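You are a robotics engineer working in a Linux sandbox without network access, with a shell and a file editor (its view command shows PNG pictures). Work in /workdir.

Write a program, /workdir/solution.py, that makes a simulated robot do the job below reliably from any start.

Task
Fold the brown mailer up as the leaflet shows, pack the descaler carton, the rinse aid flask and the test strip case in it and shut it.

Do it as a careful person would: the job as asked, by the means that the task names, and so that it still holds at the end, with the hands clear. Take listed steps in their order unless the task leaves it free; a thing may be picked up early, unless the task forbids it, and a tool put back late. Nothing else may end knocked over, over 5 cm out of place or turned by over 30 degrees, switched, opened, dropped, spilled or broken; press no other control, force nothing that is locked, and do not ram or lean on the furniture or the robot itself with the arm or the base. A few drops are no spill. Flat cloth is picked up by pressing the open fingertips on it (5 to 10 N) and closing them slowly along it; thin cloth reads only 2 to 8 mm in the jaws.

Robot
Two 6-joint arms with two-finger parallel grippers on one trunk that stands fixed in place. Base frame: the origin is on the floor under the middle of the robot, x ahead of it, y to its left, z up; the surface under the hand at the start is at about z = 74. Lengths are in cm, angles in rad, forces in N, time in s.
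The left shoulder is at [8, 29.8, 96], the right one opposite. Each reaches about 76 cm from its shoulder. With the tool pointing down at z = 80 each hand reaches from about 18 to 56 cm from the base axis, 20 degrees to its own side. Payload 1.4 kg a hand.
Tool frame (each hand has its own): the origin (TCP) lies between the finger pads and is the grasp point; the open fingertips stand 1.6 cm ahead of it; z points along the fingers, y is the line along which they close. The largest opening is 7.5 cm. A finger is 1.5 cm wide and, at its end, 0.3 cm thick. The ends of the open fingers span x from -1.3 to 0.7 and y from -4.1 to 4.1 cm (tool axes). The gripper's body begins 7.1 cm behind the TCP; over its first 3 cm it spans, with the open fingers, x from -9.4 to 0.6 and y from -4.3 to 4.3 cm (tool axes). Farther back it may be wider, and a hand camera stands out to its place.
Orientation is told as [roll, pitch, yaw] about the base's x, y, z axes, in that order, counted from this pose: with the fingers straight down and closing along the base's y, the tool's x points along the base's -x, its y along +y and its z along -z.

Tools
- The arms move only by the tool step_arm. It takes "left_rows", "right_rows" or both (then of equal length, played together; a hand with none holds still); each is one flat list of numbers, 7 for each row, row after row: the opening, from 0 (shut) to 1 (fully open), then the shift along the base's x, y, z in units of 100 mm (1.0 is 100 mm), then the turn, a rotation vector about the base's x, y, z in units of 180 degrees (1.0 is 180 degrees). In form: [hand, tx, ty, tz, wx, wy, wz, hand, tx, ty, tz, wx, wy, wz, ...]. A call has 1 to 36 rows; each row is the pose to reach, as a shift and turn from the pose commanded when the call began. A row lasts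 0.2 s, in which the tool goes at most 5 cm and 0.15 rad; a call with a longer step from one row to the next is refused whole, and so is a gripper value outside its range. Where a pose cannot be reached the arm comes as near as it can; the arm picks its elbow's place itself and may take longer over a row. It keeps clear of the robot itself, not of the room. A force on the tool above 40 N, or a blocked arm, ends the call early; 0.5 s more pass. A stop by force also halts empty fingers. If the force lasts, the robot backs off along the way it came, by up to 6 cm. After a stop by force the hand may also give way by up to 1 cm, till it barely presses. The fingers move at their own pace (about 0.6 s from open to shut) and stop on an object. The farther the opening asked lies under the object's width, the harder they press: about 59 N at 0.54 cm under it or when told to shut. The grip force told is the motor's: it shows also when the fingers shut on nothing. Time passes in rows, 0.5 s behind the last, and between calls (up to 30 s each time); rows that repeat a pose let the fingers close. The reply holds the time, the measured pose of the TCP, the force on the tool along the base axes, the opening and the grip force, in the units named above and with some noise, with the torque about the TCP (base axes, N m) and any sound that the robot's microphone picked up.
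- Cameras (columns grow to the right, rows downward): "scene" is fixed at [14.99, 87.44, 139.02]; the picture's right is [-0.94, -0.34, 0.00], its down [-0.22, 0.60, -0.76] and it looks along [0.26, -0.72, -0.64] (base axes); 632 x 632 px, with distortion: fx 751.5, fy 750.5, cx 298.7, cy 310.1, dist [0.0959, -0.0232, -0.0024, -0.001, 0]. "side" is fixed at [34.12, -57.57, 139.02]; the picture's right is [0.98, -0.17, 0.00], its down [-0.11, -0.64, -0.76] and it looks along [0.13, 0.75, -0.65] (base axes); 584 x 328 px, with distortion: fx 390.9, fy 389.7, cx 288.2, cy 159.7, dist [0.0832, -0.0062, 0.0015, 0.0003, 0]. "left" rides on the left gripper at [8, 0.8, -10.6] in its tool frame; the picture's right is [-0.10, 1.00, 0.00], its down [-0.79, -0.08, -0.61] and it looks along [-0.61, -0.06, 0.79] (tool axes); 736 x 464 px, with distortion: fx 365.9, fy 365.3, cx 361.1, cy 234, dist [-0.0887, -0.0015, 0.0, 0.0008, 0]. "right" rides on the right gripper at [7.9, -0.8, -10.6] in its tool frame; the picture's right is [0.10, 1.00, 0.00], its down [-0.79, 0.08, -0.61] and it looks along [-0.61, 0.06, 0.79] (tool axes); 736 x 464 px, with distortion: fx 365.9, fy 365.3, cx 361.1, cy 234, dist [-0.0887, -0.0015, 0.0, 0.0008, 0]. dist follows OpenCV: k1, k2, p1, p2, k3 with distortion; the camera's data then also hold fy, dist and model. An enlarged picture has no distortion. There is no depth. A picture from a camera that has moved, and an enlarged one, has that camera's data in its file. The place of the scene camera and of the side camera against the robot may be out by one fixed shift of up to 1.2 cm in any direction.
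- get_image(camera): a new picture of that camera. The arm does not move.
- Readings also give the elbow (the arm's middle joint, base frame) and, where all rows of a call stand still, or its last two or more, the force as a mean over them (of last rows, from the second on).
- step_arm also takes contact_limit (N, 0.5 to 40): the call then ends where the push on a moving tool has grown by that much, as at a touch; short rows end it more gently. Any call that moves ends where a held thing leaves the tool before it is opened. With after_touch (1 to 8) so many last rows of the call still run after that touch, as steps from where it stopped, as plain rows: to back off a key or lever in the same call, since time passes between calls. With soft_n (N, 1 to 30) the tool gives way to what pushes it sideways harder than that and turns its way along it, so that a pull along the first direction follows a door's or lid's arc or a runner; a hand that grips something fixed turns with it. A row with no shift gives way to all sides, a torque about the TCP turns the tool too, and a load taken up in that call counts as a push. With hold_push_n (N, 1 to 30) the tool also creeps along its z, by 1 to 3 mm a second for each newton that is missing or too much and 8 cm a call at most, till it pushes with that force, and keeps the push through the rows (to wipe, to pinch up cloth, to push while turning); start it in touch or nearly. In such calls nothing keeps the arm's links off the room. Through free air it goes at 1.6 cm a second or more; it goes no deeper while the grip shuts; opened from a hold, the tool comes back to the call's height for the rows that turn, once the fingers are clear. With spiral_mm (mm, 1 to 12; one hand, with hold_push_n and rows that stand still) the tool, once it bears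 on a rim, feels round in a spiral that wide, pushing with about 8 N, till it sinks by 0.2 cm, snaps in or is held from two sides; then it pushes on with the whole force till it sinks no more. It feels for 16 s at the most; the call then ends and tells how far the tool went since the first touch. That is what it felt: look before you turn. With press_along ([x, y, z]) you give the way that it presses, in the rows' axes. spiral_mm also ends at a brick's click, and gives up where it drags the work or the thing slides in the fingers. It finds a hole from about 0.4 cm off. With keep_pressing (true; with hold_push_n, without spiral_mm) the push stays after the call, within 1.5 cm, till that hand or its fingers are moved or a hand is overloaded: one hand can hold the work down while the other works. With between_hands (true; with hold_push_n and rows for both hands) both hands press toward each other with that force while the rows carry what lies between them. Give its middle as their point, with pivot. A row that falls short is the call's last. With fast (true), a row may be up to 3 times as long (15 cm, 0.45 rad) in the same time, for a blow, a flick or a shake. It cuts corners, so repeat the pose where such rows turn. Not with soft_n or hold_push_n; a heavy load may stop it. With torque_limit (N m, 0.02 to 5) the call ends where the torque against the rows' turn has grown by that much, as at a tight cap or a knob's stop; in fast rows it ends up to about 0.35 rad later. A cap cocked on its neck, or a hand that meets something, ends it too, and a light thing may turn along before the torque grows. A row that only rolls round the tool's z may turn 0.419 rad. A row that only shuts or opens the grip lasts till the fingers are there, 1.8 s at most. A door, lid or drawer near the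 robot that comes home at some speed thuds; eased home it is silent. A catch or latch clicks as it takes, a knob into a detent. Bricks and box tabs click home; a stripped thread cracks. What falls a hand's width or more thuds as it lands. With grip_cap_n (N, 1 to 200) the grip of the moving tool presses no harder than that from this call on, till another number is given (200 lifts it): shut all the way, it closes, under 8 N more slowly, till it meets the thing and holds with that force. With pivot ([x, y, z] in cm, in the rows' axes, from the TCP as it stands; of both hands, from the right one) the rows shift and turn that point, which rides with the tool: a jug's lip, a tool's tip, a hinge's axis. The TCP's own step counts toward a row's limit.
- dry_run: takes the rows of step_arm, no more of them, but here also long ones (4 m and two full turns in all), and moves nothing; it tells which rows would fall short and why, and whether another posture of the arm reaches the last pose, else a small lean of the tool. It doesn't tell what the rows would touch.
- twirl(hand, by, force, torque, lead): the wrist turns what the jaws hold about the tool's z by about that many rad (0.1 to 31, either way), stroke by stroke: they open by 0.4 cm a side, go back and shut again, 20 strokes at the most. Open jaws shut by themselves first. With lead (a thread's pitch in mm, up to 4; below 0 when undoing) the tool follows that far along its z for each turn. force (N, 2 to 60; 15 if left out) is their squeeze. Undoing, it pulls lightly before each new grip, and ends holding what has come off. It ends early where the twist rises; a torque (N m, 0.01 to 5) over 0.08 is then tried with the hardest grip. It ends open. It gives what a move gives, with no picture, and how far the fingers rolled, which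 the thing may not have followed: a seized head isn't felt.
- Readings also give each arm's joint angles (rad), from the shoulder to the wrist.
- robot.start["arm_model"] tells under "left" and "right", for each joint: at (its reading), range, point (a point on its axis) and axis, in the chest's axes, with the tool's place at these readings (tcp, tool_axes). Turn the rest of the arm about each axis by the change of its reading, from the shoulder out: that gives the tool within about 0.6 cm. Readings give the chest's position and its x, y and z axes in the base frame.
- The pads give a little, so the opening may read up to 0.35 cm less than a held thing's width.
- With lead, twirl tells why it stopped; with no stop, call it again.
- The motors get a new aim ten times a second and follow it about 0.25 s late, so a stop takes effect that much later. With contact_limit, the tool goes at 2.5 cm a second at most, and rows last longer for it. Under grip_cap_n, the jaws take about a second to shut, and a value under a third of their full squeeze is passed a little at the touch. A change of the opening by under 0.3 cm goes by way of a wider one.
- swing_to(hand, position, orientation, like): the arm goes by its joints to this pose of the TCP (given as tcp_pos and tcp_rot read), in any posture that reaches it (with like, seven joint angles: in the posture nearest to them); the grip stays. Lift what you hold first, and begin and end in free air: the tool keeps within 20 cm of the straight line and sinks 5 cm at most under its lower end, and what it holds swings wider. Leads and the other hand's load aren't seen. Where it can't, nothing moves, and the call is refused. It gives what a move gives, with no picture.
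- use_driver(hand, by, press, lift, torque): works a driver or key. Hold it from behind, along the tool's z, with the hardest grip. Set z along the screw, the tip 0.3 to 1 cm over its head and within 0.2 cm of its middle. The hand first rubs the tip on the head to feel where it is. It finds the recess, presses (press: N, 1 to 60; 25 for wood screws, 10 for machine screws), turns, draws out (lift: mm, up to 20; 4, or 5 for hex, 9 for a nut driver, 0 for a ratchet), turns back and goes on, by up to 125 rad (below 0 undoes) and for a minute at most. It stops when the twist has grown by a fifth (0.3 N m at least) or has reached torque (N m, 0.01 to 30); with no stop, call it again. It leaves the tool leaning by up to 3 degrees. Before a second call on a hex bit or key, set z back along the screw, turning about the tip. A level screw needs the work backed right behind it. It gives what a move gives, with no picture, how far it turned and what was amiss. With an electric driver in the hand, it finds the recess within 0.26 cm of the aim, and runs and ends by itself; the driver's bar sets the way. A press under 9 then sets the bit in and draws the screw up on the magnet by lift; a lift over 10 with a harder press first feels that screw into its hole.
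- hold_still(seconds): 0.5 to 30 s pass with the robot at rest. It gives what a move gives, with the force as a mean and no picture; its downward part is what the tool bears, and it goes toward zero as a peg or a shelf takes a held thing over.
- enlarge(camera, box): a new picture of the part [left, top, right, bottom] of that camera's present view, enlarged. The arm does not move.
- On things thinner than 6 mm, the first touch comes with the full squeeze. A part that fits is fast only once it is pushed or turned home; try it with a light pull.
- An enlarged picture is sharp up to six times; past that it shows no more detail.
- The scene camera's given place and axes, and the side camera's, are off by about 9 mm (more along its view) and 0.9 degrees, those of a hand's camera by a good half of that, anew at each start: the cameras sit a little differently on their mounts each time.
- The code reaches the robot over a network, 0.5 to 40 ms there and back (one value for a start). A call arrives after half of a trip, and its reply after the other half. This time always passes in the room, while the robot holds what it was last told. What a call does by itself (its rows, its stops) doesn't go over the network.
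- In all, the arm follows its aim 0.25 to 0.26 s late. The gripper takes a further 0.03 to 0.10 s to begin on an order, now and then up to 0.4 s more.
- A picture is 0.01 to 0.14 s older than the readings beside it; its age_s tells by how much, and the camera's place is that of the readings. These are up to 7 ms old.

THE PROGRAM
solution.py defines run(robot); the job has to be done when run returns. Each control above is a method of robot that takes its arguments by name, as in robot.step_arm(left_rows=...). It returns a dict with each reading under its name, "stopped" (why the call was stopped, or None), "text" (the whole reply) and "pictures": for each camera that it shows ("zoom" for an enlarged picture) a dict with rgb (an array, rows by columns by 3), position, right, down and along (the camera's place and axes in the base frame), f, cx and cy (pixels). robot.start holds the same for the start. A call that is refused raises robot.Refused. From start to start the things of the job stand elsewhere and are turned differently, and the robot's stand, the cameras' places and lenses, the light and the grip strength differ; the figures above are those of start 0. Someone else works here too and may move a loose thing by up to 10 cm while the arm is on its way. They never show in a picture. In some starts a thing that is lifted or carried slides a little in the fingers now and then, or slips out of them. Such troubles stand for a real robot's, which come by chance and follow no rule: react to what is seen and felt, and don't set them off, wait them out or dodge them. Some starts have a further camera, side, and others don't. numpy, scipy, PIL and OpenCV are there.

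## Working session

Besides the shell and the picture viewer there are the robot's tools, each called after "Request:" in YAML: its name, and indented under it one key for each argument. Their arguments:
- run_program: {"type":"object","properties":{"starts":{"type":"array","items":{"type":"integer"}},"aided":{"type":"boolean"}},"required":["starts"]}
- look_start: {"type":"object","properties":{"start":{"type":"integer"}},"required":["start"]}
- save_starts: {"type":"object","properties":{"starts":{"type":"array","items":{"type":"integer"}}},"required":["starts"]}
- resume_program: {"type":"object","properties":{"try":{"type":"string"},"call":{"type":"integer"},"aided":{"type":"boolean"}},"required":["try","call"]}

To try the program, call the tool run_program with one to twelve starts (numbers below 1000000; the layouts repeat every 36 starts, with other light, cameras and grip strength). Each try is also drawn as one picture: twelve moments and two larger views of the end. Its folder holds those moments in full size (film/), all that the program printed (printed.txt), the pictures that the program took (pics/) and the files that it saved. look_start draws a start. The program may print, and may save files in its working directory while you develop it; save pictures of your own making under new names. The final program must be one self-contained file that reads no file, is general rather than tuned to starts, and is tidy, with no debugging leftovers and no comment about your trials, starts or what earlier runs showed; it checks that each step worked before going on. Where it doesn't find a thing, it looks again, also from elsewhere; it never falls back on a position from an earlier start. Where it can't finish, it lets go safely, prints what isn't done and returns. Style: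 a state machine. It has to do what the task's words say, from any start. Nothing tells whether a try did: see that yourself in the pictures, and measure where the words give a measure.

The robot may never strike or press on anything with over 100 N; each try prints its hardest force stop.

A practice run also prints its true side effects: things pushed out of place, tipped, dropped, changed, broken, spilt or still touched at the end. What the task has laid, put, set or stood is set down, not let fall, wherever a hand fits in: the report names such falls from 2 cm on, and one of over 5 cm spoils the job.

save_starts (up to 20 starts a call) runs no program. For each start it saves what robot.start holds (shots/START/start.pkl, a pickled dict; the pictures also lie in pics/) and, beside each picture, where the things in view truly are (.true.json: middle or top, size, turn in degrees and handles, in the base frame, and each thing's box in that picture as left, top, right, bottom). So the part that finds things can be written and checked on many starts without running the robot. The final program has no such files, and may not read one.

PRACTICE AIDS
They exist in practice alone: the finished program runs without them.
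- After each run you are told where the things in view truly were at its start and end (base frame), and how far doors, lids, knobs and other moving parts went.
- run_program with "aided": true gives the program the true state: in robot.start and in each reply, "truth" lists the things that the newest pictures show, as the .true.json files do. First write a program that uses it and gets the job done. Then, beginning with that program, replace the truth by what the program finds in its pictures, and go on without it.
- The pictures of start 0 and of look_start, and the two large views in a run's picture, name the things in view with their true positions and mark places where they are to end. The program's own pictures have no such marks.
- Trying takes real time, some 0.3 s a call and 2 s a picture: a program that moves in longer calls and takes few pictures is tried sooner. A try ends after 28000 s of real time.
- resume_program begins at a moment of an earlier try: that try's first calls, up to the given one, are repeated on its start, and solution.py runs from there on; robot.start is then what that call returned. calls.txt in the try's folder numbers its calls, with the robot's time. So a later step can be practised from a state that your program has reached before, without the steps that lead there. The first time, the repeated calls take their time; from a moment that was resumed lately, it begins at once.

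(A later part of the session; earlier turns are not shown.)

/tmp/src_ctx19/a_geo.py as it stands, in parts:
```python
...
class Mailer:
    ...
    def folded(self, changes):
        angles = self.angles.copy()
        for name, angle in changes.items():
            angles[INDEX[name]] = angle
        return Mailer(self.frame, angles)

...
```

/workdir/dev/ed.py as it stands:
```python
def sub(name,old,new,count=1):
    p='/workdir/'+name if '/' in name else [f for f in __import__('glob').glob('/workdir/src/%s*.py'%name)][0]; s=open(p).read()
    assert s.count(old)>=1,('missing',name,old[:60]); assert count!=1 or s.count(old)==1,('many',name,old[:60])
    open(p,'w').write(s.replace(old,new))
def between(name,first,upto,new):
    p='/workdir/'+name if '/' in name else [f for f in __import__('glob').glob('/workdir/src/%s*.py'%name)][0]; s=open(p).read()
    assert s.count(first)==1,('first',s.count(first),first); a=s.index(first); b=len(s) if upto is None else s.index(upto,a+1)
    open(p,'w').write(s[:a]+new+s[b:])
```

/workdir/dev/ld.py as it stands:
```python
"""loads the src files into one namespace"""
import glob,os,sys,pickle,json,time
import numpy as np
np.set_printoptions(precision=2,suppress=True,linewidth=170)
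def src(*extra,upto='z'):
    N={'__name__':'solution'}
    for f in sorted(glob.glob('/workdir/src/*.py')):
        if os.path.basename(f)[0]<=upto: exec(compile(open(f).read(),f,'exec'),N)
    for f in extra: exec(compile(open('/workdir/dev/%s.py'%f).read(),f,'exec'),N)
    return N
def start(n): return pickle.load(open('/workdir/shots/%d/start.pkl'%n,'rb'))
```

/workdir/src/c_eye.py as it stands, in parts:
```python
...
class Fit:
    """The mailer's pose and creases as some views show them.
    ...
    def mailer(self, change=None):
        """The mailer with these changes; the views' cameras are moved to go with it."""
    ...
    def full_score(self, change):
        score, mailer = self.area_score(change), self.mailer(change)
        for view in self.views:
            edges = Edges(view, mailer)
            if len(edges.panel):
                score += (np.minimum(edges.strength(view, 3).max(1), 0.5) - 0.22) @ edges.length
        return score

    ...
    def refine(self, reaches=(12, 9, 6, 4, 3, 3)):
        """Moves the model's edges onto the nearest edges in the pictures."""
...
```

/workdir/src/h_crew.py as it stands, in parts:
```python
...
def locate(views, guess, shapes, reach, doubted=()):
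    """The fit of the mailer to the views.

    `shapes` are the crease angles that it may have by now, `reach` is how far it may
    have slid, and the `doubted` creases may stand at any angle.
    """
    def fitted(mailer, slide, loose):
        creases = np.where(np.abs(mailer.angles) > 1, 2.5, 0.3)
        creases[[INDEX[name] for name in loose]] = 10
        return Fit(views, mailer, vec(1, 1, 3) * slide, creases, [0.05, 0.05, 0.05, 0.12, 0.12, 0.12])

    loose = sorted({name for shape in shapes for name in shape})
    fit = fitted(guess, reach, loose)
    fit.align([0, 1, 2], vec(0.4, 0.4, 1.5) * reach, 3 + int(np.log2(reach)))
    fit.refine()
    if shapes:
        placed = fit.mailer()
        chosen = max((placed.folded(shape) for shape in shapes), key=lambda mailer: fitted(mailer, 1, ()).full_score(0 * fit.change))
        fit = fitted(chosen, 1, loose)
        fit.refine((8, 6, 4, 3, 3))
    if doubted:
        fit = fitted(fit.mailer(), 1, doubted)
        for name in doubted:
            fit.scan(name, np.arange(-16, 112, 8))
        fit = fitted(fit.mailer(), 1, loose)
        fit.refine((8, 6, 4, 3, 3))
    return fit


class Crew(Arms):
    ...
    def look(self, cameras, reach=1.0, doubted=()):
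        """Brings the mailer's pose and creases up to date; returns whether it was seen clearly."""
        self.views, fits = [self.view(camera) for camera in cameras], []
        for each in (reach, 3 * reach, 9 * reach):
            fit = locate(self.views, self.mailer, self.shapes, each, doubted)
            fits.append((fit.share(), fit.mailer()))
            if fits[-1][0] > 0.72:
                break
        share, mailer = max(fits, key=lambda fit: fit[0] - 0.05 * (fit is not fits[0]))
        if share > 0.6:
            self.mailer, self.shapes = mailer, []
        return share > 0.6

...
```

```bash
cd /workdir; sed -n 236,336p src/c_eye.py; cat dev/cpt.py; ls runs/082_start111 | tail -12; ls runs/082_start111/pics | tail -8; cat dev/vb.py
```

```text
class Fit:
    """The mailer's pose and creases as some views show them.

    The unknowns are changes to a guess: the mailer's x, y and yaw, the angle of each
    crease, and for each camera a shift and a turn about its fingertips.  The spreads
    tell how far each of them may be out.
    """

    CREASES, CAMERAS = 3, 3 + len(NAMES)

    def __init__(self, views, guess, pose_spread, crease_spread, camera_spread):
        self.views, self.guess = views, guess
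        self.spread = np.maximum(np.r_[pose_spread, crease_spread, np.tile(camera_spread, len(views))], 1e-3)
        self.cameras = [(view.place, view.axes, view.place + 14 * view.axes[:, 2]) for view in views]
        self.evidence = [cv2.resize(view.evidence(), (view.card.shape[1] // 4, view.card.shape[0] // 4),
                                    interpolation=cv2.INTER_AREA) for view in views]
        self.change = np.zeros(len(self.spread))
        self.information = np.zeros((len(self.spread),) * 2)

    def mailer(self, change=None):
        """The mailer with these changes; the views' cameras are moved to go with it."""
        change = self.change if change is None else change
        for view, (place, axes, pivot), own in zip(self.views, self.cameras, change[self.CAMERAS:].reshape(-1, 6)):
            swing = turn(own[3:])
            view.place, view.axes = pivot + swing @ (place - pivot) + own[:3], swing @ axes
        frame = Frame(*(self.guess.frame.origin[:2] + change[:2]), self.guess.frame.yaw + change[2])
        return Mailer(frame, self.guess.angles + change[self.CREASES:self.CAMERAS])

    def area_score(self, change):
        mailer = self.mailer(change)
        covered = sum((evidence * silhouette(view, mailer, 4)).sum() for view, evidence in zip(self.views, self.evidence))
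        return float(covered) - 2 * np.log1p((change / self.spread) ** 2).sum()

    def full_score(self, change):
        score, mailer = self.area_score(change), self.mailer(change)
        for view in self.views:
            edges = Edges(view, mailer)
            if len(edges.panel):
                score += (np.minimum(edges.strength(view, 3).max(1), 0.5) - 0.22) @ edges.length
        return score

    def align(self, unknowns, steps, rounds=4):
        sizes = np.zeros(len(self.change))
        sizes[unknowns] = steps
        self.change, score = climb(self.area_score, self.change, sizes, rounds)
        return score

    def scan(self, name, angles):
        """Tries these angles of one crease, and takes the best if it is clearly better than the present one."""
        trials = np.tile(self.change, (len(angles), 1))
        trials[:, self.CREASES + INDEX[name]] = angles - self.guess[name]
        scores = [self.full_score(trial) for trial in trials]
        if max(scores) > self.full_score(self.change) + 60:
            self.change = trials[np.argmax(scores)]

    def rates(self, number, mailer, edges):
        """How far each edge moves in one view, in pixels, with each unknown."""
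        per_cm = self.views[number].pixel_rates(edges.points, edges.normals)
        moment = np.cross(edges.points, per_cm)

        def about(point):
            return (moment - np.cross(point, per_cm)) * DEG

        rates = np.zeros((len(per_cm), len(self.change)))
        rates[:, :3] = np.c_[per_cm[:, :2], about(mailer.frame.origin) @ Z]
        for i in range(1, len(NAMES)):
            _, pivot, axis, _ = PANELS[NAMES[i]]
            turning = about(mailer.origins[i] + mailer.axes[i] @ pivot) @ (mailer.axes[i] @ axis)
            rates[:, self.CREASES + i] = turning * LINEAGE[edges.panel, i]
        first = self.CAMERAS + 6 * number
        rates[:, first:first + 6] = -np.c_[per_cm, about(self.cameras[number][2])]
        return rates

    def refine(self, reaches=(12, 9, 6, 4, 3, 3)):
        """Moves the model's edges onto the nearest edges in the pictures."""
        for reach in reaches:
            mailer, found = self.mailer(), []
            for number, view in enumerate(self.views):
                edges = Edges(view, mailer)
                if len(edges.panel):
                    found.append((self.rates(number, mailer, edges), *peaks(edges.strength(view, reach), reach), edges.free))
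            if found:
                rates, offsets, heights, free = (np.concatenate(part) for part in zip(*found))
                weights = np.clip(heights / 0.15 - 1, 0, 1) * np.where(free, 0.12, 0.04)
                step, self.information = robust_step(rates, offsets, weights, reach * 0.7, self.spread ** -2, self.change)
                self.change = self.change + step

    def share(self):
        """The share of the mailer's outline that the pictures bear out."""
        mailer, met = self.mailer(), []
        for view in self.views:
            edges = Edges(view, mailer)
            if edges.free.any():
                slack = np.maximum(0.22 * view.f / np.linalg.norm(edges.points - view.place, axis=1), 2)
                near = np.abs(np.arange(-7, 8)) <= slack[:, None]
                met += list((edges.strength(view, 7) * near).max(1)[edges.free] > 0.17)
        return sum(met) / max(len(met), 25)


# In the order of packing: the size of each item's coloured body, its colour, and its white
"""helpers to load a checkpoint into an offline job"""
import sys; sys.path.insert(0,'/workdir/sim')
from ld import *
import glob,io,zlib
N=src(); globals().update(N)
np.set_printoptions(precision=1,suppress=True,linewidth=200)
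class Th(pickle.Unpickler):
    def persistent_load(s,n): return N[n]
def cp(run,name):
    f=sorted(glob.glob('/workdir/runs/%s/*%s*.pkl'%(run,name)))[0]
    return Th(io.BytesIO(zlib.decompress(open(f,'rb').read()))).load()
def job(run,name):
    d=cp(run,name); j=Job.__new__(Job); j.__dict__.update(d['data'])
    j.joints=lambda h: joints_for(h,j.goal(h)); j.width=lambda h:j.goal(h).width
    return j,d
look_0627.pkl
look_0637.pkl
look_0656.pkl
look_0660.pkl
look_0664.pkl
look_0668.pkl
look_0672.pkl
look_0676.pkl
look_0680.pkl
pics
printed.txt
solution.py
713_right.json
713_right.png
715_scene.json
715_scene.png
716_left.json
716_left.png
717_right.json
717_right.png
"""vision bench on recorded looks.  cases(N,'064_start1',..) ; python dev/vb.py RUN.. [-d N]"""
from ld import *
import cv2
def picture(f):
    p=json.load(open(f[:-3]+'json')); p['rgb']=cv2.imread(f)[...,::-1].copy(); return p
def cases(N,*runs,kind='look'):
    for r in runs:
      for R in sorted(glob.glob('/workdir/runs/%s*'%r)):
        files=sorted((f for f in glob.glob(R+'/pics/*.png') if not os.path.basename(f).startswith('000')),key=lambda f:int(os.path.basename(f).split('_')[0]))
        D=[N['thaw'](open(f,'rb').read()) for f in sorted(glob.glob(R+'/%s_*.pkl'%kind))]
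        ok=lambda o:all(i+o<len(files) and files[i+o].endswith(c+'.png') for d in D for c,i in d['calls'].items())
        o=next((o for o in range(5) if ok(o)),None)
        if o is None: print('no match',R); continue
        for d in D:
            d['run']=os.path.basename(R); d['files']={c:files[i+o] for c,i in d['calls'].items()}; yield d
class Bot:
    def __init__(s,d): s.d=d; s.start=d['reading']; s.Refused=Exception
    def get_image(s,camera): return {'pictures':{camera:picture(s.d['files'][camera])}}
def crew(N,d):
    j=N['Job'](Bot(d)); j.calibration.__dict__.update(d['calibration'].__dict__); j.mailer,j.shapes=d.get('guess'),d.get('shapes'); return j
def true(N,d):
    T=d['truth']; m=T['brown mailer']
    return N['Mailer'](N['Frame'](*(np.array(m['centre'][:2])+d['shift'][:2]),m['yaw']),[0]+[T.get(N['OLD'][n],{}).get('now',0) for n in N['NAMES'][1:]])
def overlay(N,view,mailer,f):
    p=picture(f); h,w=p['rgb'].shape[:2]; K=np.array([(p['f'],0,p['cx']),(0,p.get('fy',p['f']),p['cy']),(0,0,1)]); K2=np.array([(view.f,0,view.centre[0]),(0,view.f,view.centre[1]),(0,0,1)])
    im=cv2.remap(p['rgb'][...,::-1],*cv2.initUndistortRectifyMap(K,np.array(p.get('dist',np.zeros(5)),float),None,K2,(w+48,h+48),cv2.CV_32FC1),1)
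    im=(255*(im/255)**0.7).astype(np.uint8); im[view.clear==0]=im[view.clear==0]*0.7+np.array([40,0,0]); e=N['Edges'](view,mailer)
    for q,fr in zip(e.pixels,e.free): cv2.circle(im,tuple(np.int32(q*8)),8,(0,255,0) if fr else (255,0,255),-1,shift=3)
    return im
def sheet(ims,out,cols=2,w=700):
    ims=[cv2.resize(i,(w,int(w*i.shape[0]/i.shape[1]))) for i in ims]; H=min(max(i.shape[0] for i in ims),int(w*.66))
    ims=[np.pad(i[max(0,(i.shape[0]-H)//2):][:H],((0,max(0,H-i.shape[0])),(0,0),(0,0))) for i in ims]; ims+=[ims[0]*0]*(-len(ims)%cols)
    cv2.imwrite(out,np.vstack([np.hstack(ims[i:i+cols]) for i in range(0,len(ims),cols)]))
def offs(N,m,t):
    d=t.frame.local(m.frame.origin); off={n:m[n]-t[n] for n in N['NAMES'][1:]}
    for h in N['HANDS']: off[h+' inner']+=off.pop(h+' top')
    yaw=N['wrap'](m.frame.yaw-t.frame.yaw)
    return max(np.hypot(*d[:2])/0.8,abs(yaw)/3.5,max(map(abs,off.values()))/9),'(%.1f %.1f %.0f) %s'%(d[0],d[1],yaw,N['shape_text']({k:v for k,v in off.items() if abs(v)>4}))
if __name__=='__main__':
    N=src('hooks'); fits=[]; loc=N['locate']; N['locate']=lambda *a:(fits.append(loc(*a)),fits[-1])[1]
    a=sys.argv[1:]; flags=[x for x in a if x in('-s','-p','-w')]; a=[x for x in a if x not in flags]
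    draw=[int(x) for x in a[a.index('-d')+1:]] if '-d' in a else None; ims=[]; n=0; shares=[]; rng=np.random.default_rng(1)
    for d in cases(N,*(a[:a.index('-d')] if draw else a)):
        if draw and d['n'] not in draw or flags and len(d['cameras'])<2: continue
        j=crew(N,d); fits.clear(); t=true(N,d); note=''
        if '-p' in flags:
            f=j.mailer.frame; u=rng.uniform(-1,1,3)*(8,8,25); note=str(u); j.mailer=j.mailer.moved(N['Frame'](*(f.origin[:2]+u[:2]),f.yaw+u[2]))
        if '-w' in flags:
            k=rng.choice([k for k in N['NAMES'][1:] if not k.endswith('top') and not(('ear' in k or 'outer' in k or 'inner' in k) and t[k.split()[0]+' outer']>80)]); u=j.mailer[k]+(-40 if j.mailer[k]>45 else 40); note='%s=%.0f'%(k,u); j.mailer=j.mailer.folded({k:u})
        doubted=[k for k in N['NAMES'][1:] if not k.endswith('top')] if '-s' in flags else ()
        failed=not j.look([c for c in d['cameras'] if c!='scene'],d['reach'],doubted)
        fit=fits[0] if failed else min(fits,key=lambda f:np.abs(f.mailer().frame.origin-j.mailer.frame.origin).sum()); bad,text=offs(N,fit.mailer(),t); n+=1; shares.append(fit.share())
        if failed or bad>1.2 or draw or shares[-1]<0.7: print(d['run'],d['n'],d['where'][:22],''.join(c[0] for c in d['cameras']),'FAILED'*failed,'share %.2f'%shares[-1],text,note)
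        if draw: ims+=[overlay(N,v,fit.mailer(),d['files'][v.hand]) for v in fit.views]
    print(n,'looks; share',np.percentile(shares,[5,25,50,75]))
    if ims: sheet(ims,'/workdir/view/v.png')
```

```bash
cd /workdir; cat src/f_moves.py
```

```text
# --------------------------------------------------------------------- moves
# A move is a dict of named paths in the mailer's frame.  It begins with 'over', a
# pose in free air from which the hand looks once more, and ends with 'leave'.
# k is +1 for the right side and -1 for the left.

# For each flap that is lifted from the table: a point on its crease, the way to its
# free edge, its length and the crease's stiffness in N m per rad.
FLAPS = {
    'front': (vec(0, -HALF_DEPTH, 0), -Y, WALL, 0.38),
    'right wing': (vec(8.72, 18.3, 0), X, 6.0, 0.19),
    'left wing': (vec(-8.72, 18.3, 0), -X, 6.0, 0.19),
    'right inner': (vec(17.41, 0, 0), X, 6.89, 0.2),
    'left inner': (vec(-17.41, 0, 0), -X, 6.89, 0.2),
}
SIDE_LEAN = 22
PROPPED = 87
LOWEST_SLOPE = 27
LID_LIES = 45
TUCKED_IN = 160
CRANK_HOLD = (-5.5, -2.4)


def key_poses(move):
    return [path[i] for path in move.values() for i in sorted({0, len(path) // 2, len(path) - 1})]


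def crease_moment(stiffness, angle):
    return stiffness * (0.47 * angle + 5) * DEG


def gazing(place, target):
    """The pose at a place from which the hand's camera has a clear view of a target."""
    axes = DOWN
    for _ in range(3):
        sight = target - (place + axes @ vec(8, 0, -10.6))
        axes = aim(sight, Z) @ turn(Y, 21)
    return Pose(place, axes, FULL_WIDTH)


def holding(spot, tail, lean, width=FULL_WIDTH, push=25, brace=0 * X):
    """Fingertips pin a flat panel to the table; `brace` slants the push."""
    def at(up, force=0):
        return tips_at(vec(*spot, CARD + up), -Z, tail, width, force * (brace - Z), lean=lean)

    return {'over': [at(9)], 'down': [at(0.8)], 'press': [at(0, 3), at(0, 3), at(0, push)], 'leave': [at(0), at(1.5), at(10)]}


def prying(flap, along, tail, lean, top, scrape):
    """One fingertip pins a flap near its crease and the other scrapes up to its edge; then the hand tips it up."""
    hinge, outward, length, _ = FLAPS[flap]
    inset = max(length + 0.7 - FULL_WIDTH, -0.5)
    wide = length + 0.7 - inset
    pin = hinge + along * cross(Z, outward) + inset * outward + CARD * Z

    def at(angle, width, up=0.0, push=0, on_edge=0.0):
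        force = push * (0.22 * sin(lean) * tail - Z)
        pose = tips_at(pin + up * Z, -way(outward, angle + 90), tail, width, force, -outward, lean)
        pose.torque += cross(0.07 * outward, -on_edge * Z)
        return pose

    def pinched(angle, push, on_edge):
        span = length - inset * cos(angle)
        return at(angle, span, 0, push, on_edge).opened(span - 1)

    return {'over': [at(-2, wide, 6)],
            'down': [at(-2, wide, 0.9)],
            'press': [at(-2, wide, 0, 3), at(-2.3, wide, 0, scrape, 2)],
            'close': [pinched(-2.3, scrape, 2)],
            'lift': [pinched(angle, 21, -angle / 20) for angle in np.linspace(0, top, 5)[1:]],
            'leave': [at(top, FULL_WIDTH, 0, 21), at(top, FULL_WIDTH, 0.3, 2), at(top - 4, FULL_WIDTH, 2),
                      at(top / 2, FULL_WIDTH, 6)]}


def wedging(flap, along, tail, lean, tilt, rest, top, lower):
    """A finger goes under a flap's raised edge, lifts it and pushes it over to the angle `top`."""
    hinge, outward, length, stiffness = FLAPS[flap]
    shut = tilt > 22
    hinge = hinge + along * cross(Z, outward) + 0.3 * shut * outward
    radius, full, slope = length - 1.2, 0.0 if shut else FULL_WIDTH, 90 - tilt

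    def on_face(angle, radius, width, force=(0, 0, 0)):
        point = hinge + radius * way(outward, angle) + CARD / 2 * (Z + way(outward, angle - 90) * min(1, angle / 60))
        return tips_at(point, -way(outward, slope), tail, width, force, outward, lean)

    def at(angle):
        push = crease_moment(stiffness, angle) * 100 / (length if angle < slope else radius)
        inward = np.interp(angle, (30, 70, 100, 140), (5.5, 3, 2.5, 1))
        force = (push * way(outward, angle + 90) - inward * way(outward, angle)) * (angle > rest - 3)
        width = np.interp(angle, (20, 80), (full, 0.4 * full))
        if angle >= slope:
            return on_face(angle, radius, width, force)
        bite = np.interp(angle, (35, 70), ((length * sin(10) - 0.3 + lower) / sin(slope - 12 * shut), 1.2))
        point = hinge + CARD / 2 * Z + length * way(outward, angle) - bite * way(outward, slope - 12 * shut)
        return tips_at(point, -way(outward, slope), tail, width, force, outward, lean)

    start = max(rest, 9)
    beside = on_face(0, length + 1, full).raised(0.3 - lower) if rest < 22 else at(start).shifted(1.5 * outward)
    return {'over': [beside.raised(6)],
            'down': [beside],
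            'meet': [at(start).loaded(), at(start)],
            'fold': [at(angle) for angle in np.linspace(start, top, int((top - start) / 11) + 2)[1:]],
            'back': [at(angle) for angle in np.linspace(top, 98, 4)[1:]] + [at(88).loaded()],
            'leave': [at(88).drawn(6.5).opened(4.5)]}


def gripping(point, fingers, tail, lean, width=4.0):
    """The jaws come down on either side of a standing panel and shut on it."""
    grip = tips_at(point, fingers, tail, lean=lean)
    return {'over': [grip.drawn(6.5).opened(width)], 'down': [grip.opened(width)], 'shut': [grip],
            'leave': [grip, grip.opened(3), grip.opened(3), grip.drawn(6.5).opened(3)]}


def flap_gripping(mailer, flap, along, angle, end, lean):
    """The jaws near the edge of a standing flap, as if it stood at this angle; the tail points to one end of its crease."""
    hinge, outward, length, _ = FLAPS[flap]
    local, i, across = mailer.moved(Frame(0, 0, 0)), INDEX[flap], cross(Z, outward)
    point = local.origins[i] + local.axes[i] @ (hinge + along * across + (length - 2.4) * outward) - TABLE * Z
    axes = local.folded({flap: angle}).axes[i]
    return gripping(point, -axes @ outward, axes @ across * end, lean)


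def cranking(lean, wall_rest, lid_rest):
    """The hand carries the level lid up and forward by its right wing, which folds the back wall."""
    stem = way(X, 95)
    flat = gripping(vec(8.72, 16.3, CARD / 2) + 2.0 * stem, -stem, Y, lean, 4.5)

    def carried(pose, wall, lid):
        return pose.turned(turn(X, lid), lid_hinge(0), lid_hinge(wall) - lid_hinge(0))

    def at(wall, lid, down, effort):
        force = 9.0 * effort * way(Y, wall + 90) - down * way(Y, wall)
        torque = vec(-0.29 * effort, 0, (CRANK_HOLD[0] - 8.72) / 100 * force[1])
        return carried(flat['shut'][0], wall, lid).loaded(force, at=lid_hinge(wall) + 8.72 * X, torque=torque)

    stages = ((15, 0, 0, 0.3), (30, 0, 0, 0.48), (50, 0, 0, 0.7), (70, 0, 2, 0.9), (90, 0, 4, 1),
              (110, 3, 5, 1.05), (125, 6, 5, 1.1), (136, 9, 4, 1.12), (145, 11, 3, 1.17))
    last = at(86, 4, 0, 0)
    return {**{name: [carried(flat[name][0], wall_rest, lid_rest)] for name in ('over', 'down', 'shut')},
            'fold': [at(*stage) for stage in stages if stage[0] > 1.3 * wall_rest + 8],
            'back': [at(*stage) for stage in ((132, 10, 3, 0.75), (118, 8, 2, 0.5), (104, 6, 1, 0.3), (88, 4, 0, 0.1))],
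            'leave': [last.opened(3.75), last.opened(3.75), last.drawn(7).opened(3.75)]}


def ear_pose(k, j, wall, ear, lean, width=0.0, radius=3.4, height=4.6, facing=None):
    """The jaws astride an ear from above; j is +1 for the back wall and -1 for the front."""
    def along(wall, ear):
        return k * X * cos(ear) + way(j * Y, wall + 90) * sin(ear)

    point = vec(k * 9.49, j * HALF_DEPTH, CARD / 2) + radius * along(wall, ear) + height * way(j * Y, wall)
    upright = max(wall, 84)
    return tips_at(point, -way(j * Y, upright), -j * along(upright, ear if facing is None else facing), width, lean=lean)


def ear_twisting(k, j, wall, rest):
    """The hand grips an ear from above and turns it well past square."""
    top, lean, start, width = (149, 30, max(rest, 0), 3.4) if j > 0 else (155, 0, max(rest, 22), 4.6)

    def at(ear, effort):
        return ear_pose(k, j, 89, ear, lean).loaded(torque=j * k * -effort * crease_moment(0.128, ear) * way(j * Y, 89))

    first = ear_pose(k, j, wall, rest, lean, width, 3.2, facing=start).shifted(0.2 * (j < 0) * (rest < 22) * -Y)
    free = ear_pose(k, j, 89, 92, lean, 1.9)
    astride = first.shifted(2 * way(j * Y, wall))
    return {'over': [astride.raised(5)],
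            'down': [astride, first],
            'shut': [ear_pose(k, j, max(wall, 82), start + 8, lean, width) for width in (2.25, 0)],
            'fold': [at(ear, 1) for ear in np.linspace(start + 20, top, 12)],
            'back': [at(ear, (ear - 90) / 70) for ear in np.linspace(top, 92, 6)[1:]],
            'leave': [free, free, free.raised(7)]}


def propping(k, wall, ear):
    """The hand holds a back ear and turns it so that the back wall stands upright."""
    grip = ear_pose(k, 1, wall, ear, SIDE_LEAN, height=4.4)
    held = grip.turned(turn(X, PROPPED - wall), vec(0, HALF_DEPTH, CARD / 2))
    free = held.opened(2.25)
    return {'over': [grip.opened(3).raised(7)], 'down': [grip.opened(3)], 'shut': [grip],
            'press': [held, held.loaded(-14 * Z)], 'leave': [held, free, free, free.raised(8)]}


def wall_gripping(k, y, height, lean, push):
    """The hand grips a finished side wall and presses it to the table."""
    move = gripping(vec(k * 9.48, y, height), -Z, Y, lean, 3.0)
    grip = move['shut'][0]
    move['press'] = [grip.loaded(-push * Z, at=vec(k * 9.48, y, height))]
    return move


def fork(k, x, z, tilt, width, inward=0, down=0):
    """The tip of the outer finger at (x, z), with the hand tilted outward, bearing on the side wall's top."""
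    pose = tips_at(vec(k * x, -0.4, z), -way(k * X, 90 - tilt), Y, width, jaw=k * X, lean=SIDE_LEAN)
    return pose.loaded(vec(-k * inward, 0, -down), at=vec(k * 9.4, -0.4, 7))


def side_rolling(k, outer, bend):
    """The fingers lift a side wall by its edge, push it upright, sweep its inner half in over the ears and press its top down.

    `outer` is the angle of the outer wall and `bend` that between it and the inner wall.
    """
    outward = k * X

    def edge(outer, bend):
        return (vec(k * 10.12, -0.4, CARD / 2) + WALL * way(outward, outer) + 0.68 * way(outward, outer + bend / 2)
                + 6.89 * way(outward, outer + bend) + CARD / 2 * way(outward, outer + bend - 90))

    def lifting(outer, more, preload):
        force = 1.0 * way(outward, outer + bend + more + 90) - preload * way(outward, outer + (bend + more) / 2)
        bite = np.interp(bend, (12, 40), (0.9, 1.8)) * way(outward, max(70, outer + bend + more))
        return tips_at(edge(outer, bend + more) - bite, -way(outward, 58), Y, 0, force, lean=SIDE_LEAN)

    def leading(x, z, inward=0, down=0):
        return fork(k, x + 3 * cos(45), z - 3 * sin(45), 45, 3, inward, down)

    if outer > 16:
        start = meet = leading(max(18, k * edge(outer, bend)[0] + 1.5), 6.5)
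        lift = []
    else:
        meet = lifting(0, 0, 2.5)
        start = meet.shifted(1.4 * outward - 0.1 * Z)
        lift = [lifting(*stage) for stage in ((4, 12, 2), (12, 19, 1), (22, 22, 0.7), (33, 23, 0.5), (46, 22, 0.5))]
    return {'over': [start.raised(6)],
            'down': [start],
            'meet': [meet],
            'sweep': lift + [leading(*stage) for stage in (
                (18, 7), (15, 7.3, 1.5), (12, 8.7, 2), (9.3, 8.8, 3, 0.5), (8.5, 8.4, 5, 4), (7.9, 7.9, 4, 6))],
            'bend': [fork(k, 10, z, 45, 3, 2, down) for z, down in ((5, 8), (4.2, 10))],
            'press': [fork(k, 10, z, 45, 3, 2, down) for z, down in ((3.5, 14), (3.4, 17))],
            'upright': [fork(k, 10, 3.6, 24, 3.2, 1, 2), fork(k, 10.6, 2.8, -8, 3.2)],
            'leave': [fork(k, 11, 2.4, 0, 2.8), fork(k, 11, 9.5, 0, 2.8)]}


def side_locking(k, push):
    """The jaws shut on a rolled side wall and slide down it till its tabs snap into the slots."""
    def at(x, z, down=0, width=0.0):
        return fork(k, x, z, -8, 1.6, 0, down).opened(width)

    return {'shut': [at(10.6, 2.8, 4)], 'loosen': [at(10.6, 2.6, 7)], 'slide': [at(10.7, 1.7, push)],
            'open': [at(10.7, 1.7, 0, width) for width in np.linspace(0.6, 2.3, 9)]}


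def side_seating(k):
    """Shut fingertips press a side wall's top home."""
    def at(z, push=0):
        return tips_at(vec(k * 9.3, -0.4, z), -Z, Y, 0, -push * Z, lean=SIDE_LEAN)

    return {'over': [at(10)], 'down': [at(8.2)], 'press': [at(7.5, 3), at(7.3, 17)], 'leave': [at(7.3), at(12)]}


def item_grip(name, end, lean, skew=0, along=0):
    """In an item's own frame, the jaws across it; the gripper's long side points to the given end."""
    size = ITEMS[name][0]
    grip = tips_at(vec(-end * (along + lean / 25), 0, size[2] - 1.25), -Z, turn(Z, skew) @ X * end, lean=max(lean, 0))
    grip = grip.turned(turn(grip.axes[:, 1], -min(lean, 0)), grip.place + 1.3 * grip.axes[:, 2])
    wide = grip.opened(FULL_WIDTH)
    return {'over': [wide.drawn(4).raised(3.2)], 'near': [wide.raised(2.2)], 'down': [wide], 'shut': [grip]}


def dragging(name, toward, slope, distance):
    """In an item's own frame, two fingertips reach behind it and pull it in the given direction."""
    behind = np.abs(toward) @ ITEMS[name][0] / 2 + 1.9
    hook = tips_at(-behind * toward + 0.6 * Z, -way(toward, slope), Z, 3.0)
    pulled = hook.shifted(distance * toward)
    return {'over': [hook.shifted(2 * toward + 6 * Z)], 'near': [hook.raised(3)], 'down': [hook],
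            'pull': [hook.toward(pulled, 0.5), pulled], 'leave': [pulled.shifted(-toward + Z), pulled.raised(7)]}


def lid_hinge(wall):
    return vec(0, HALF_DEPTH, CARD / 2) + WALL * way(Y, wall)


def lid_point(wall, lid, tuck=0, radius=0, out=0):
    """A point on the tuck flap, or with a radius below 0 on the lid; `lid` is the lid's angle to the table."""
    return lid_hinge(wall) + LID_DEPTH * way(Y, lid) + radius * way(Y, lid + tuck) + out * way(Y, lid + tuck - 90)


def tuck_creasing(wall, rest, tuck_rest, lean):
    """The jaws take the tuck flap by its free edge and bend it well past square."""
    def at(lid, tuck, width=0.0, effort=0.0):
        pose = tips_at(lid_point(wall, lid, tuck, 3.7), -way(Y, max(LOWEST_SLOPE, lid + tuck)), X, width, lean=lean)
        return pose.loaded(-0.6 * effort * way(Y, lid + 90), at=lid_point(wall, lid), torque=0.2 * effort * X)

    first, last = at(rest, tuck_rest, 5), at(max(rest, 17), 64, 3)
    before = first.shifted(4.5 * way(Y, rest + tuck_rest))
    return {'over': [before.raised(4)],
            'down': [before, first],
            'shut': [at(rest + 3, max(tuck_rest, 10), 2.5), at(rest + 5, max(tuck_rest, 17))],
            'fold': [at(*stage) for stage in ((16, 45, 0, 0.7), (21, 67, 0, 0.9), (24, 90, 0, 1), (26, 113, 0, 1.1))],
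            'back': [at(22, 88, 0, 0.5), last.opened(0)],
            'leave': [last, last, last.drawn(6)]}


def corner_pinching(wall, rest, tuck_rest, lean, radius):
    """One fingertip bends the tuck flap in till it meets the wings and the other closes on the lid behind it.

    Held so, at this radius from their corner, they are swung till the flap is inside the front wall.
    """
    def at(lid, tuck, spare, effort, out=CARD / 2):
        slope = max(LOWEST_SLOPE, lid + max(tuck, 88) / 2 - 95)
        point, back, outside = lid_point(wall, lid, tuck, radius, out), way(Y, slope - 90), way(Y, lid - 90)
        span = (lid_point(wall, lid, out=CARD / 2) - point) @ outside / max(0.05, back @ outside)
        pose = tips_at(point, -way(Y, slope), X, min(FULL_WIDTH, span + spare), jaw=-back, lean=lean)
        return pose.loaded(effort * push(lid, point), at=point)

    def push(lid, point):
        """A force at a point that bends the lid's crease and keeps the fingers on the corner."""
        lever = (point - lid_hinge(wall)) * (0, 1, 1)
        moment, inward = np.interp(lid - rest, (-25, 0, 25, 140), (-9, 2, 11, 16)), np.interp(lid, (110, TUCKED_IN), (4, 0.5))
        return (moment * cross(X, lever) / norm(lever) - inward * lever) / norm(lever)

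    def swung(lid):
        pose = pinch.turned(turn(X, lid - top), lid_hinge(wall))
        tips = pose.place + 1.6 * pose.axes[:, 2]
        return pose.loaded(push(lid, tips), at=tips).opened(2.6)

    top = np.clip(rest + 25, 66, 92)
    first, pinch = at(rest, tuck_rest, 1.5, 0, 1.0), at(top, 115, 0, 1).opened(3.8)
    stages = ((0.2, 5, 0.22, 1.2), (0.46, 6, 0.5, 1.2), (0.74, 4, 0.76, 0.9), (1, 0, 1, 0.5))
    return {'over': [first.drawn(5)],
            'down': [first],
            'fold': [at(rest + (top - rest) * part + ahead, tuck_rest + (112 - tuck_rest) * bent, spare, bent)
                     for part, ahead, bent, spare in stages],
            'shut': [pinch],
            'swing': [swung(lid) for lid in np.linspace(top, TUCKED_IN, int((TUCKED_IN - top) / 17) + 2)[1:]]}


def lid_pressing(wall, rest, pinch, lean):
    """From a pinch of this width, the finger on the tuck flap lifts off and the one on the lid presses it home."""
    def at(lid, slope, width, push, out=CARD / 2):
        point = lid_point(wall, lid, 0, -0.93 * pinch, out)
        return tips_at(point, -way(Y, slope), X, width, -push * Z, Y, lean)

    return {'over': [at(rest, 90, FULL_WIDTH, 0, 6)],
            'down': [at(rest, 90, FULL_WIDTH, 0, 1)],
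            'lift': [at(rest, rest - 33, pinch, 0), at(rest + 1, 114, pinch + 0.35, 4), at(rest + 2, 100, pinch + 0.35, 5),
                     at(rest + 5, 90, pinch + 1, 5)],
            'press': [at(min(175, rest + 8), 90, FULL_WIDTH, 5), at(175, 90, FULL_WIDTH, 6), at(180, 90, FULL_WIDTH, 8), at(181, 90, FULL_WIDTH, 11)],
            'leave': [at(180, 90, FULL_WIDTH, 0, out) for out in (0.3, 2, 8)]}
```

```bash
cd /workdir; (time sim/run dev/vb.py 082 077_start1 > /tmp/vb_old.txt) 2>&1 | grep real &
sleep 4
sim/run - <<'E'
from ed import *
sub('h','''        chosen = max((placed.folded(shape) for shape in shapes), key=lambda mailer: fitted(mailer, 1, ()).full_score(0 * fit.change))
        fit = fitted(chosen, 1, loose)
        fit.refine((8, 6, 4, 3, 3))
''','''        likely = sorted((fitted(placed.folded(shape), 1, loose) for shape in shapes), key=Fit.full_score)[-3:]
        for fit in likely:
            fit.refine((8, 6, 4, 3, 3))
        fit = max(likely, key=Fit.full_score)
''')
sub('c','''    def full_score(self, change):
        score, mailer''','''    def full_score(self, change=None):
        change = self.change if change is None else change
        score, mailer''')
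sub('c','''if max(scores) > self.full_score(self.change) + 60:''','''if max(scores) > self.full_score() + 60:''')
sub('h','''        for each in (reach, 3 * reach, 9 * reach):
            fit = locate(self.views, self.mailer, self.shapes, each, doubted)
''','''        guesses = [(self.mailer, wider * reach) for wider in (1, 3, 9)]
        for guess, each in guesses + [(self.mailer.folded(shape), 3 * reach) for shape in self.shapes[:0:-3]]:
            fit = locate(self.views, guess, self.shapes, each, doubted)
''')
E
(time sim/run dev/vb.py 082 077_start1 > /tmp/vb_new.txt) 2>&1 | grep real; wait; cut -c1-150 /tmp/vb_old.txt; echo; cut -c1-150 /tmp/vb_new.txt
```

```text
real	1m45.961s
real	2m9.802s
082_start109 259 begin>approach:212 l  share 0.81 (1.1 0.2 -1)  
082_start109 362 begin>approach:273 l  share 0.68 (0.2 0.0 -2)  
082_start109 439 begin>approach:212 l  share 0.64 (-0.3 -0.7 -2) lfe-5 rbe-5 
082_start109 467 begin>approach:291 l  share 0.69 (-0.5 -0.6 -2) lfe-5 rbe-5 ri-5 
082_start109 497 begin>approach:291 l  share 0.66 (-0.8 -0.7 -2) li-4 rbe-6 ri-5 
082_start109 526 begin>approach:291 l  share 0.67 (-0.7 -0.5 -1) lfe-5 rbe-6 ri-5 
082_start109 554 begin>approach:291 l  share 0.70 (-0.6 -0.6 -1) lfe-6 rbe-8 ri-4 
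082_start109 583 begin>approach:291 l  share 0.66 (-0.8 -0.7 -2) lfe-5 li-4 rbe-8 ri-4 
082_start110 235 begin>approach:223 l  share 0.98 (0.3 0.9 2)  
082_start110 242 begin>approach:224 r  share 0.99 (0.1 1.1 2)  
082_start110 274 begin>approach:212 l  share 1.00 (0.2 1.0 2)  
082_start110 290 begin>approach:223 r  share 1.00 (0.3 0.9 3)  
082_start110 298 begin>approach:224 l  share 0.96 (-0.0 1.0 3)  
082_start110 330 begin>approach:254 l  share 0.85 (0.5 1.0 2)  
082_start110 338 begin>approach:255 r  share 1.00 (0.1 1.0 3)  
082_start110 355 begin>approach:240 l  share 0.79 (0.7 1.0 3)  
082_start111 205 begin>approach:224 r  share 0.86 (1.3 -0.5 2)  
082_start111 429 begin>approach:291 r  share 0.60 (0.7 -0.3 0) lfe-4 
082_start111 656 inspect:70 lr FAILED share 0.43 (4.9 -0.3 2) L13 K-13 lfe-6 lbe-5 ri-5 
082_start111 660 inspect:73 lr FAILED share 0.24 (6.4 -0.3 9) L15 K-15 lfe-6 lbe-5 ri-5 
082_start111 664 inspect:70 lr FAILED share 0.36 (3.5 0.0 2) L17 K-8 lfe-6 lbe-5 ri-4 
082_start111 668 inspect:73 lr FAILED share 0.15 (6.7 -2.0 2) L13 K-14 lfe-6 lbe-5 ri-5 
082_start111 672 inspect:70 lr FAILED share 0.42 (4.5 0.1 2) L12 K-12 lfe-6 lbe-5 ri-5 
082_start111 676 inspect:73 lr FAILED share 0.08 (6.0 -0.0 12) L10 K-7 lfe-6 lbe-5 ri-5 
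082_start111 680 inspect:70 lr  share 0.94 (0.0 0.0 1) L14 K-14 lfe-7 lbe-5 ri-5 
077_start10 657 begin>approach:235 r  share 0.88 (-0.1 0.4 2) li-5 rfe-5 ri-11 
077_start10 686 inspect:65 lr  share 0.99 (0.0 0.0 2) lbe-5 li-5 rfe-5 ri-11 
077_start10 699 begin_at_lid>approach: l  share 0.86 (0.1 0.2 3) lbe-5 li-6 ri-12 
077_start13 257 inspect:65 lr  share 0.67 (-0.1 0.2 2) B-15 
077_start13 261 begin>approach:249 l FAILED share 0.42 (0.4 -2.0 5) B-13 
077_start13 264 begin>approach:249 r  share 0.61 (-0.1 -0.0 2) B-15 
077_start13 276 begin>approach:250 r FAILED share 0.40 (0.1 0.0 2) B-12 
077_start14 143 inspect:65 lr  share 0.83 (0.5 0.9 -2)  
077_start14 155 inspect:65 lr  share 0.84 (0.3 0.9 -2)  
077_start17 454 begin>approach:286 r  share 0.65 (0.6 -0.4 -1)  
502 looks; share [0.76 0.86 0.89 0.94]

082_start109 259 begin>approach:212 l  share 0.81 (1.1 0.2 -1)  
082_start109 362 begin>approach:273 l  share 0.68 (0.2 0.0 -2)  
082_start109 439 begin>approach:212 l  share 0.64 (-0.3 -0.7 -2) lfe-5 rbe-5 
082_start109 467 begin>approach:291 l  share 0.69 (-0.5 -0.6 -2) lfe-5 rbe-5 ri-5 
082_start109 497 begin>approach:291 l  share 0.66 (-0.8 -0.7 -2) li-4 rbe-6 ri-5 
082_start109 526 begin>approach:291 l  share 0.67 (-0.7 -0.5 -1) lfe-5 rbe-6 ri-5 
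082_start109 554 begin>approach:291 l  share 0.70 (-0.6 -0.6 -1) lfe-6 rbe-8 ri-4 
082_start109 583 begin>approach:291 l  share 0.66 (-0.8 -0.7 -2) lfe-5 li-4 rbe-8 ri-4 
082_start110 235 begin>approach:223 l  share 0.98 (0.3 0.9 2)  
082_start110 242 begin>approach:224 r  share 0.99 (0.1 1.1 2)  
082_start110 274 begin>approach:212 l  share 1.00 (0.2 1.0 2)  
082_start110 290 begin>approach:223 r  share 1.00 (0.3 0.9 3)  
082_start110 298 begin>approach:224 l  share 0.96 (-0.0 1.0 3)  
082_start110 330 begin>approach:254 l  share 0.85 (0.5 1.0 2)  
082_start110 338 begin>approach:255 r  share 1.00 (0.1 1.0 3)  
082_start110 355 begin>approach:240 l  share 0.79 (0.7 1.0 3)  
082_start111 205 begin>approach:224 r  share 0.86 (1.3 -0.5 2)  
082_start111 429 begin>approach:291 r  share 0.60 (0.7 -0.3 0) lfe-4 
077_start10 657 begin>approach:235 r  share 0.88 (-0.1 0.4 2) li-5 rfe-5 ri-11 
077_start10 686 inspect:65 lr  share 0.99 (0.0 0.0 2) lbe-5 li-5 rfe-5 ri-11 
077_start10 699 begin_at_lid>approach: l  share 0.86 (0.1 0.2 3) lbe-5 li-6 ri-12 
077_start13 257 inspect:65 lr  share 0.67 (-0.1 0.2 2) B-15 
077_start13 261 begin>approach:249 l FAILED share 0.42 (0.4 -2.0 5) B-13 
077_start13 264 begin>approach:249 r  share 0.61 (-0.1 -0.0 2) B-15 
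077_start13 276 begin>approach:250 r FAILED share 0.40 (0.1 0.0 2) B-12 
077_start14 143 inspect:65 lr  share 0.83 (0.5 0.9 -2)  
077_start14 155 inspect:65 lr  share 0.84 (0.3 0.9 -2)  
077_start17 454 begin>approach:286 r  share 0.65 (0.6 -0.4 -1)  
502 looks; share [0.78 0.86 0.89 0.95]
```

```bash
cd /workdir; sim/run dev/vb.py 082_start109 -d 467 497 439 452; grep -n "offsets\|shift \[" runs/082_start109/log.txt | cut -c1-220; sed -n 1,200p src/d_cal.py
```

```text
082_start109 439 begin>approach:212 l  share 0.64 (-0.3 -0.7 -2) lfe-5 rbe-5 
082_start109 452 inspect:70 lr  share 0.84 (0.3 0.0 -1) lfe-5 rbe-5 
082_start109 467 begin>approach:291 l  share 0.69 (-0.5 -0.6 -2) lfe-5 rbe-5 ri-5 
082_start109 497 begin>approach:291 l  share 0.66 (-0.8 -0.7 -2) li-4 rbe-6 ri-5 
4 looks; share [0.65 0.66 0.68 0.73]
21:  33 t  58   offsets [ 0.42 -0.14  0.52  0.1   0.51  4.32] [-1.14  0.49  0.09  3.06  1.36 -1.39] mounts [-1.09 -0.34  1.08  0.03 -0.21 -0.33] [ 0.06  0.14 -0.09 -0.11  0.26 -0.14]
23:  33 t  58   shift [-0.55 -0.43  0.  ] yaw -1.2 true items {'test': ([48.7, -32.1, 74.8], -3.0), 'desc': ([26.3, -23.9, 74.9], -179.0), 'rins': ([34.7, 37.6, 75.0], 48.0)}
# --------------------------------------------------------------- calibration

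# The outline of a finger as its hand's camera sees it, from the pad's edge over the tip to its back.
FINGER_OUTLINE = np.array([(-3.26, 0.03, -2.05), (-1.67, 0, 0.2), (-0.4, -0.01, 1.55), (0.59, 0, 1.6),
                           (0.66, 0.24, 1.59), (0.73, 0.69, -1.2), (0.74, 1.55, -3.29)])
OFFSET_SPREAD = vec(0.6, 0.6, 0.6, 2.0, 2.0, 2.0)
MOUNT_SPREAD = vec(0.4, 0.4, 0.4, 0.6, 0.6, 0.6)
CAMERA_SPREAD = vec(0.08, 0.08, 0.08, 0.25, 0.25, 0.25)


def mounted(hand, change):
    place, axes = nominal_mount(hand)
    return place + change[:3], turn(change[3:]) @ axes


def finger_samples():
    """Points on the outlines of both open fingers and the direction of the outline there."""
    points, tangents = [], []
    for k in (1, -1):
        outline = (FINGER_OUTLINE + (0, FULL_WIDTH / 2, 0)) * (1, k, 1)
        for a, b in zip(outline, outline[1:]):
            for part in (np.arange(8) + 0.5) / 8:
                points.append(a + (b - a) * part)
                tangents.append(k * (b - a))
    return np.array(points), np.array(tangents)


def fit_fingers(hand, views):
    """How the camera sits, judged by where the dark open fingers stand in its pictures; and how surely."""
    view = views[0]
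    kept = view.place, view.axes
    light = np.mean([each.light for each in views], axis=0)
    points, tangents = finger_samples()

    def outline(change, reach):
        view.place, view.axes = mounted(hand, change)
        normals = np.cross(tangents, points - view.place) @ view.axes[:, :2]
        normals /= np.linalg.norm(normals, axis=1)[:, None]
        pixels = view.pixels(points)
        line = lookup(light, pixels[:, None] + normals[:, None] * np.arange(-reach - 1, reach + 2)[None, :, None])
        return pixels, normals, line[:, 2:] - line[:, :-2]

    def rates(change, normals):
        per_cm = view.pixel_rates(points, normals)
        return -np.c_[per_cm, np.cross(points - view.place, per_cm) * DEG]

    _, normals, rise = outline(np.zeros(6), 60)
    rise = cv2.blur(cv2.dilate(np.clip(rise, -0.1, 0.2), np.ones((1, 3))), (5, 1))
    sideways = np.arange(-1.5, 1.51, 0.1)
    shifts = np.array(list(product(sideways, sideways, np.arange(-1.2, 1.21, 0.2)))) @ view.axes.T
    moves = np.clip(np.rint(shifts @ rates(np.zeros(6), normals)[:, :3].T).astype(int) + 60, 0, 120)
    change = np.r_[shifts[rise[np.arange(len(points)), moves].sum(1).argmax()], 0, 0, 0]
    for reach in (8, 5, 4, 3, 3):
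        _, normals, rise = outline(change, reach)
        offsets, heights = peaks(rise, reach)
        step, information = robust_step(rates(change, normals), offsets, 0.5 * (heights > 0.05), reach * 0.7,
                                        MOUNT_SPREAD ** -2, change)
        change = change + step
    view.place, view.axes = kept
    return change, information


def root(information, floor):
    """Weights for residuals with this information, plus noise of the given size in each."""
    covariance = np.linalg.inv(information + 1e-3 * np.eye(len(floor))) + np.diag(floor ** 2)
    return np.linalg.cholesky(np.linalg.inv(covariance)).T


class Calibration:
    """Each joint's zero error and each hand camera's true seat."""

    def __init__(self):
        self.offsets = {hand: np.zeros(6) for hand in HANDS}
        self.mounts = {hand: np.zeros(6) for hand in HANDS}
        self.sightings = []
        self.fingers = {}

    def camera(self, hand, read_joints):
        pose = pose_at(hand, read_joints + self.offsets[hand])
        place, axes = mounted(hand, self.mounts[hand])
        return pose.place + pose.axes @ place, pose.axes @ axes

    def add(self, hand, read_joints, fit):
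        """Keeps where the camera stood against the blank, as the fit found it."""
        frame, view = fit.mailer().frame, fit.views[0]
        weights = root(fit.information[Fit.CAMERAS:, Fit.CAMERAS:], CAMERA_SPREAD)
        pivot = view.place + 14 * view.axes[:, 2]
        self.sightings.append((hand, read_joints, frame.local(pivot), frame.axes.T @ view.axes, weights))

    def solve(self, frame):
        """Finds the errors that agree best with all sightings; returns the blank's frame."""
        spread = np.r_[5, 5, 10, np.tile(np.r_[OFFSET_SPREAD, MOUNT_SPREAD], 2)]

        def apply(unknowns):
            for hand, part in zip(HANDS, unknowns[3:].reshape(2, 12)):
                self.offsets[hand], self.mounts[hand] = part[:6] * DEG, part[6:]
            return Frame(*(frame.origin[:2] + unknowns[:2]), frame.yaw + unknowns[2])

        def misfit(unknowns):
            blank, parts = apply(unknowns), [unknowns / spread]
            for hand, joints, pivot, axes, weights in self.sightings:
                place, seen = self.camera(hand, joints)
                error = weights @ np.r_[place + 14 * seen[:, 2] - blank.points(pivot), turn_of(seen @ (blank.axes @ axes).T)]
                parts.append(error / (1 + error @ error / 30) ** 0.4)
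            for hand, (mount, information) in self.fingers.items():
                parts.append(root(information, vec(0.03, 0.03, 0.03, 0.1, 0.1, 0.1)) @ (self.mounts[hand] - mount))
            return np.concatenate(parts)

        return apply(least_squares(misfit, np.zeros(len(spread)), max_nfev=15).x)
```

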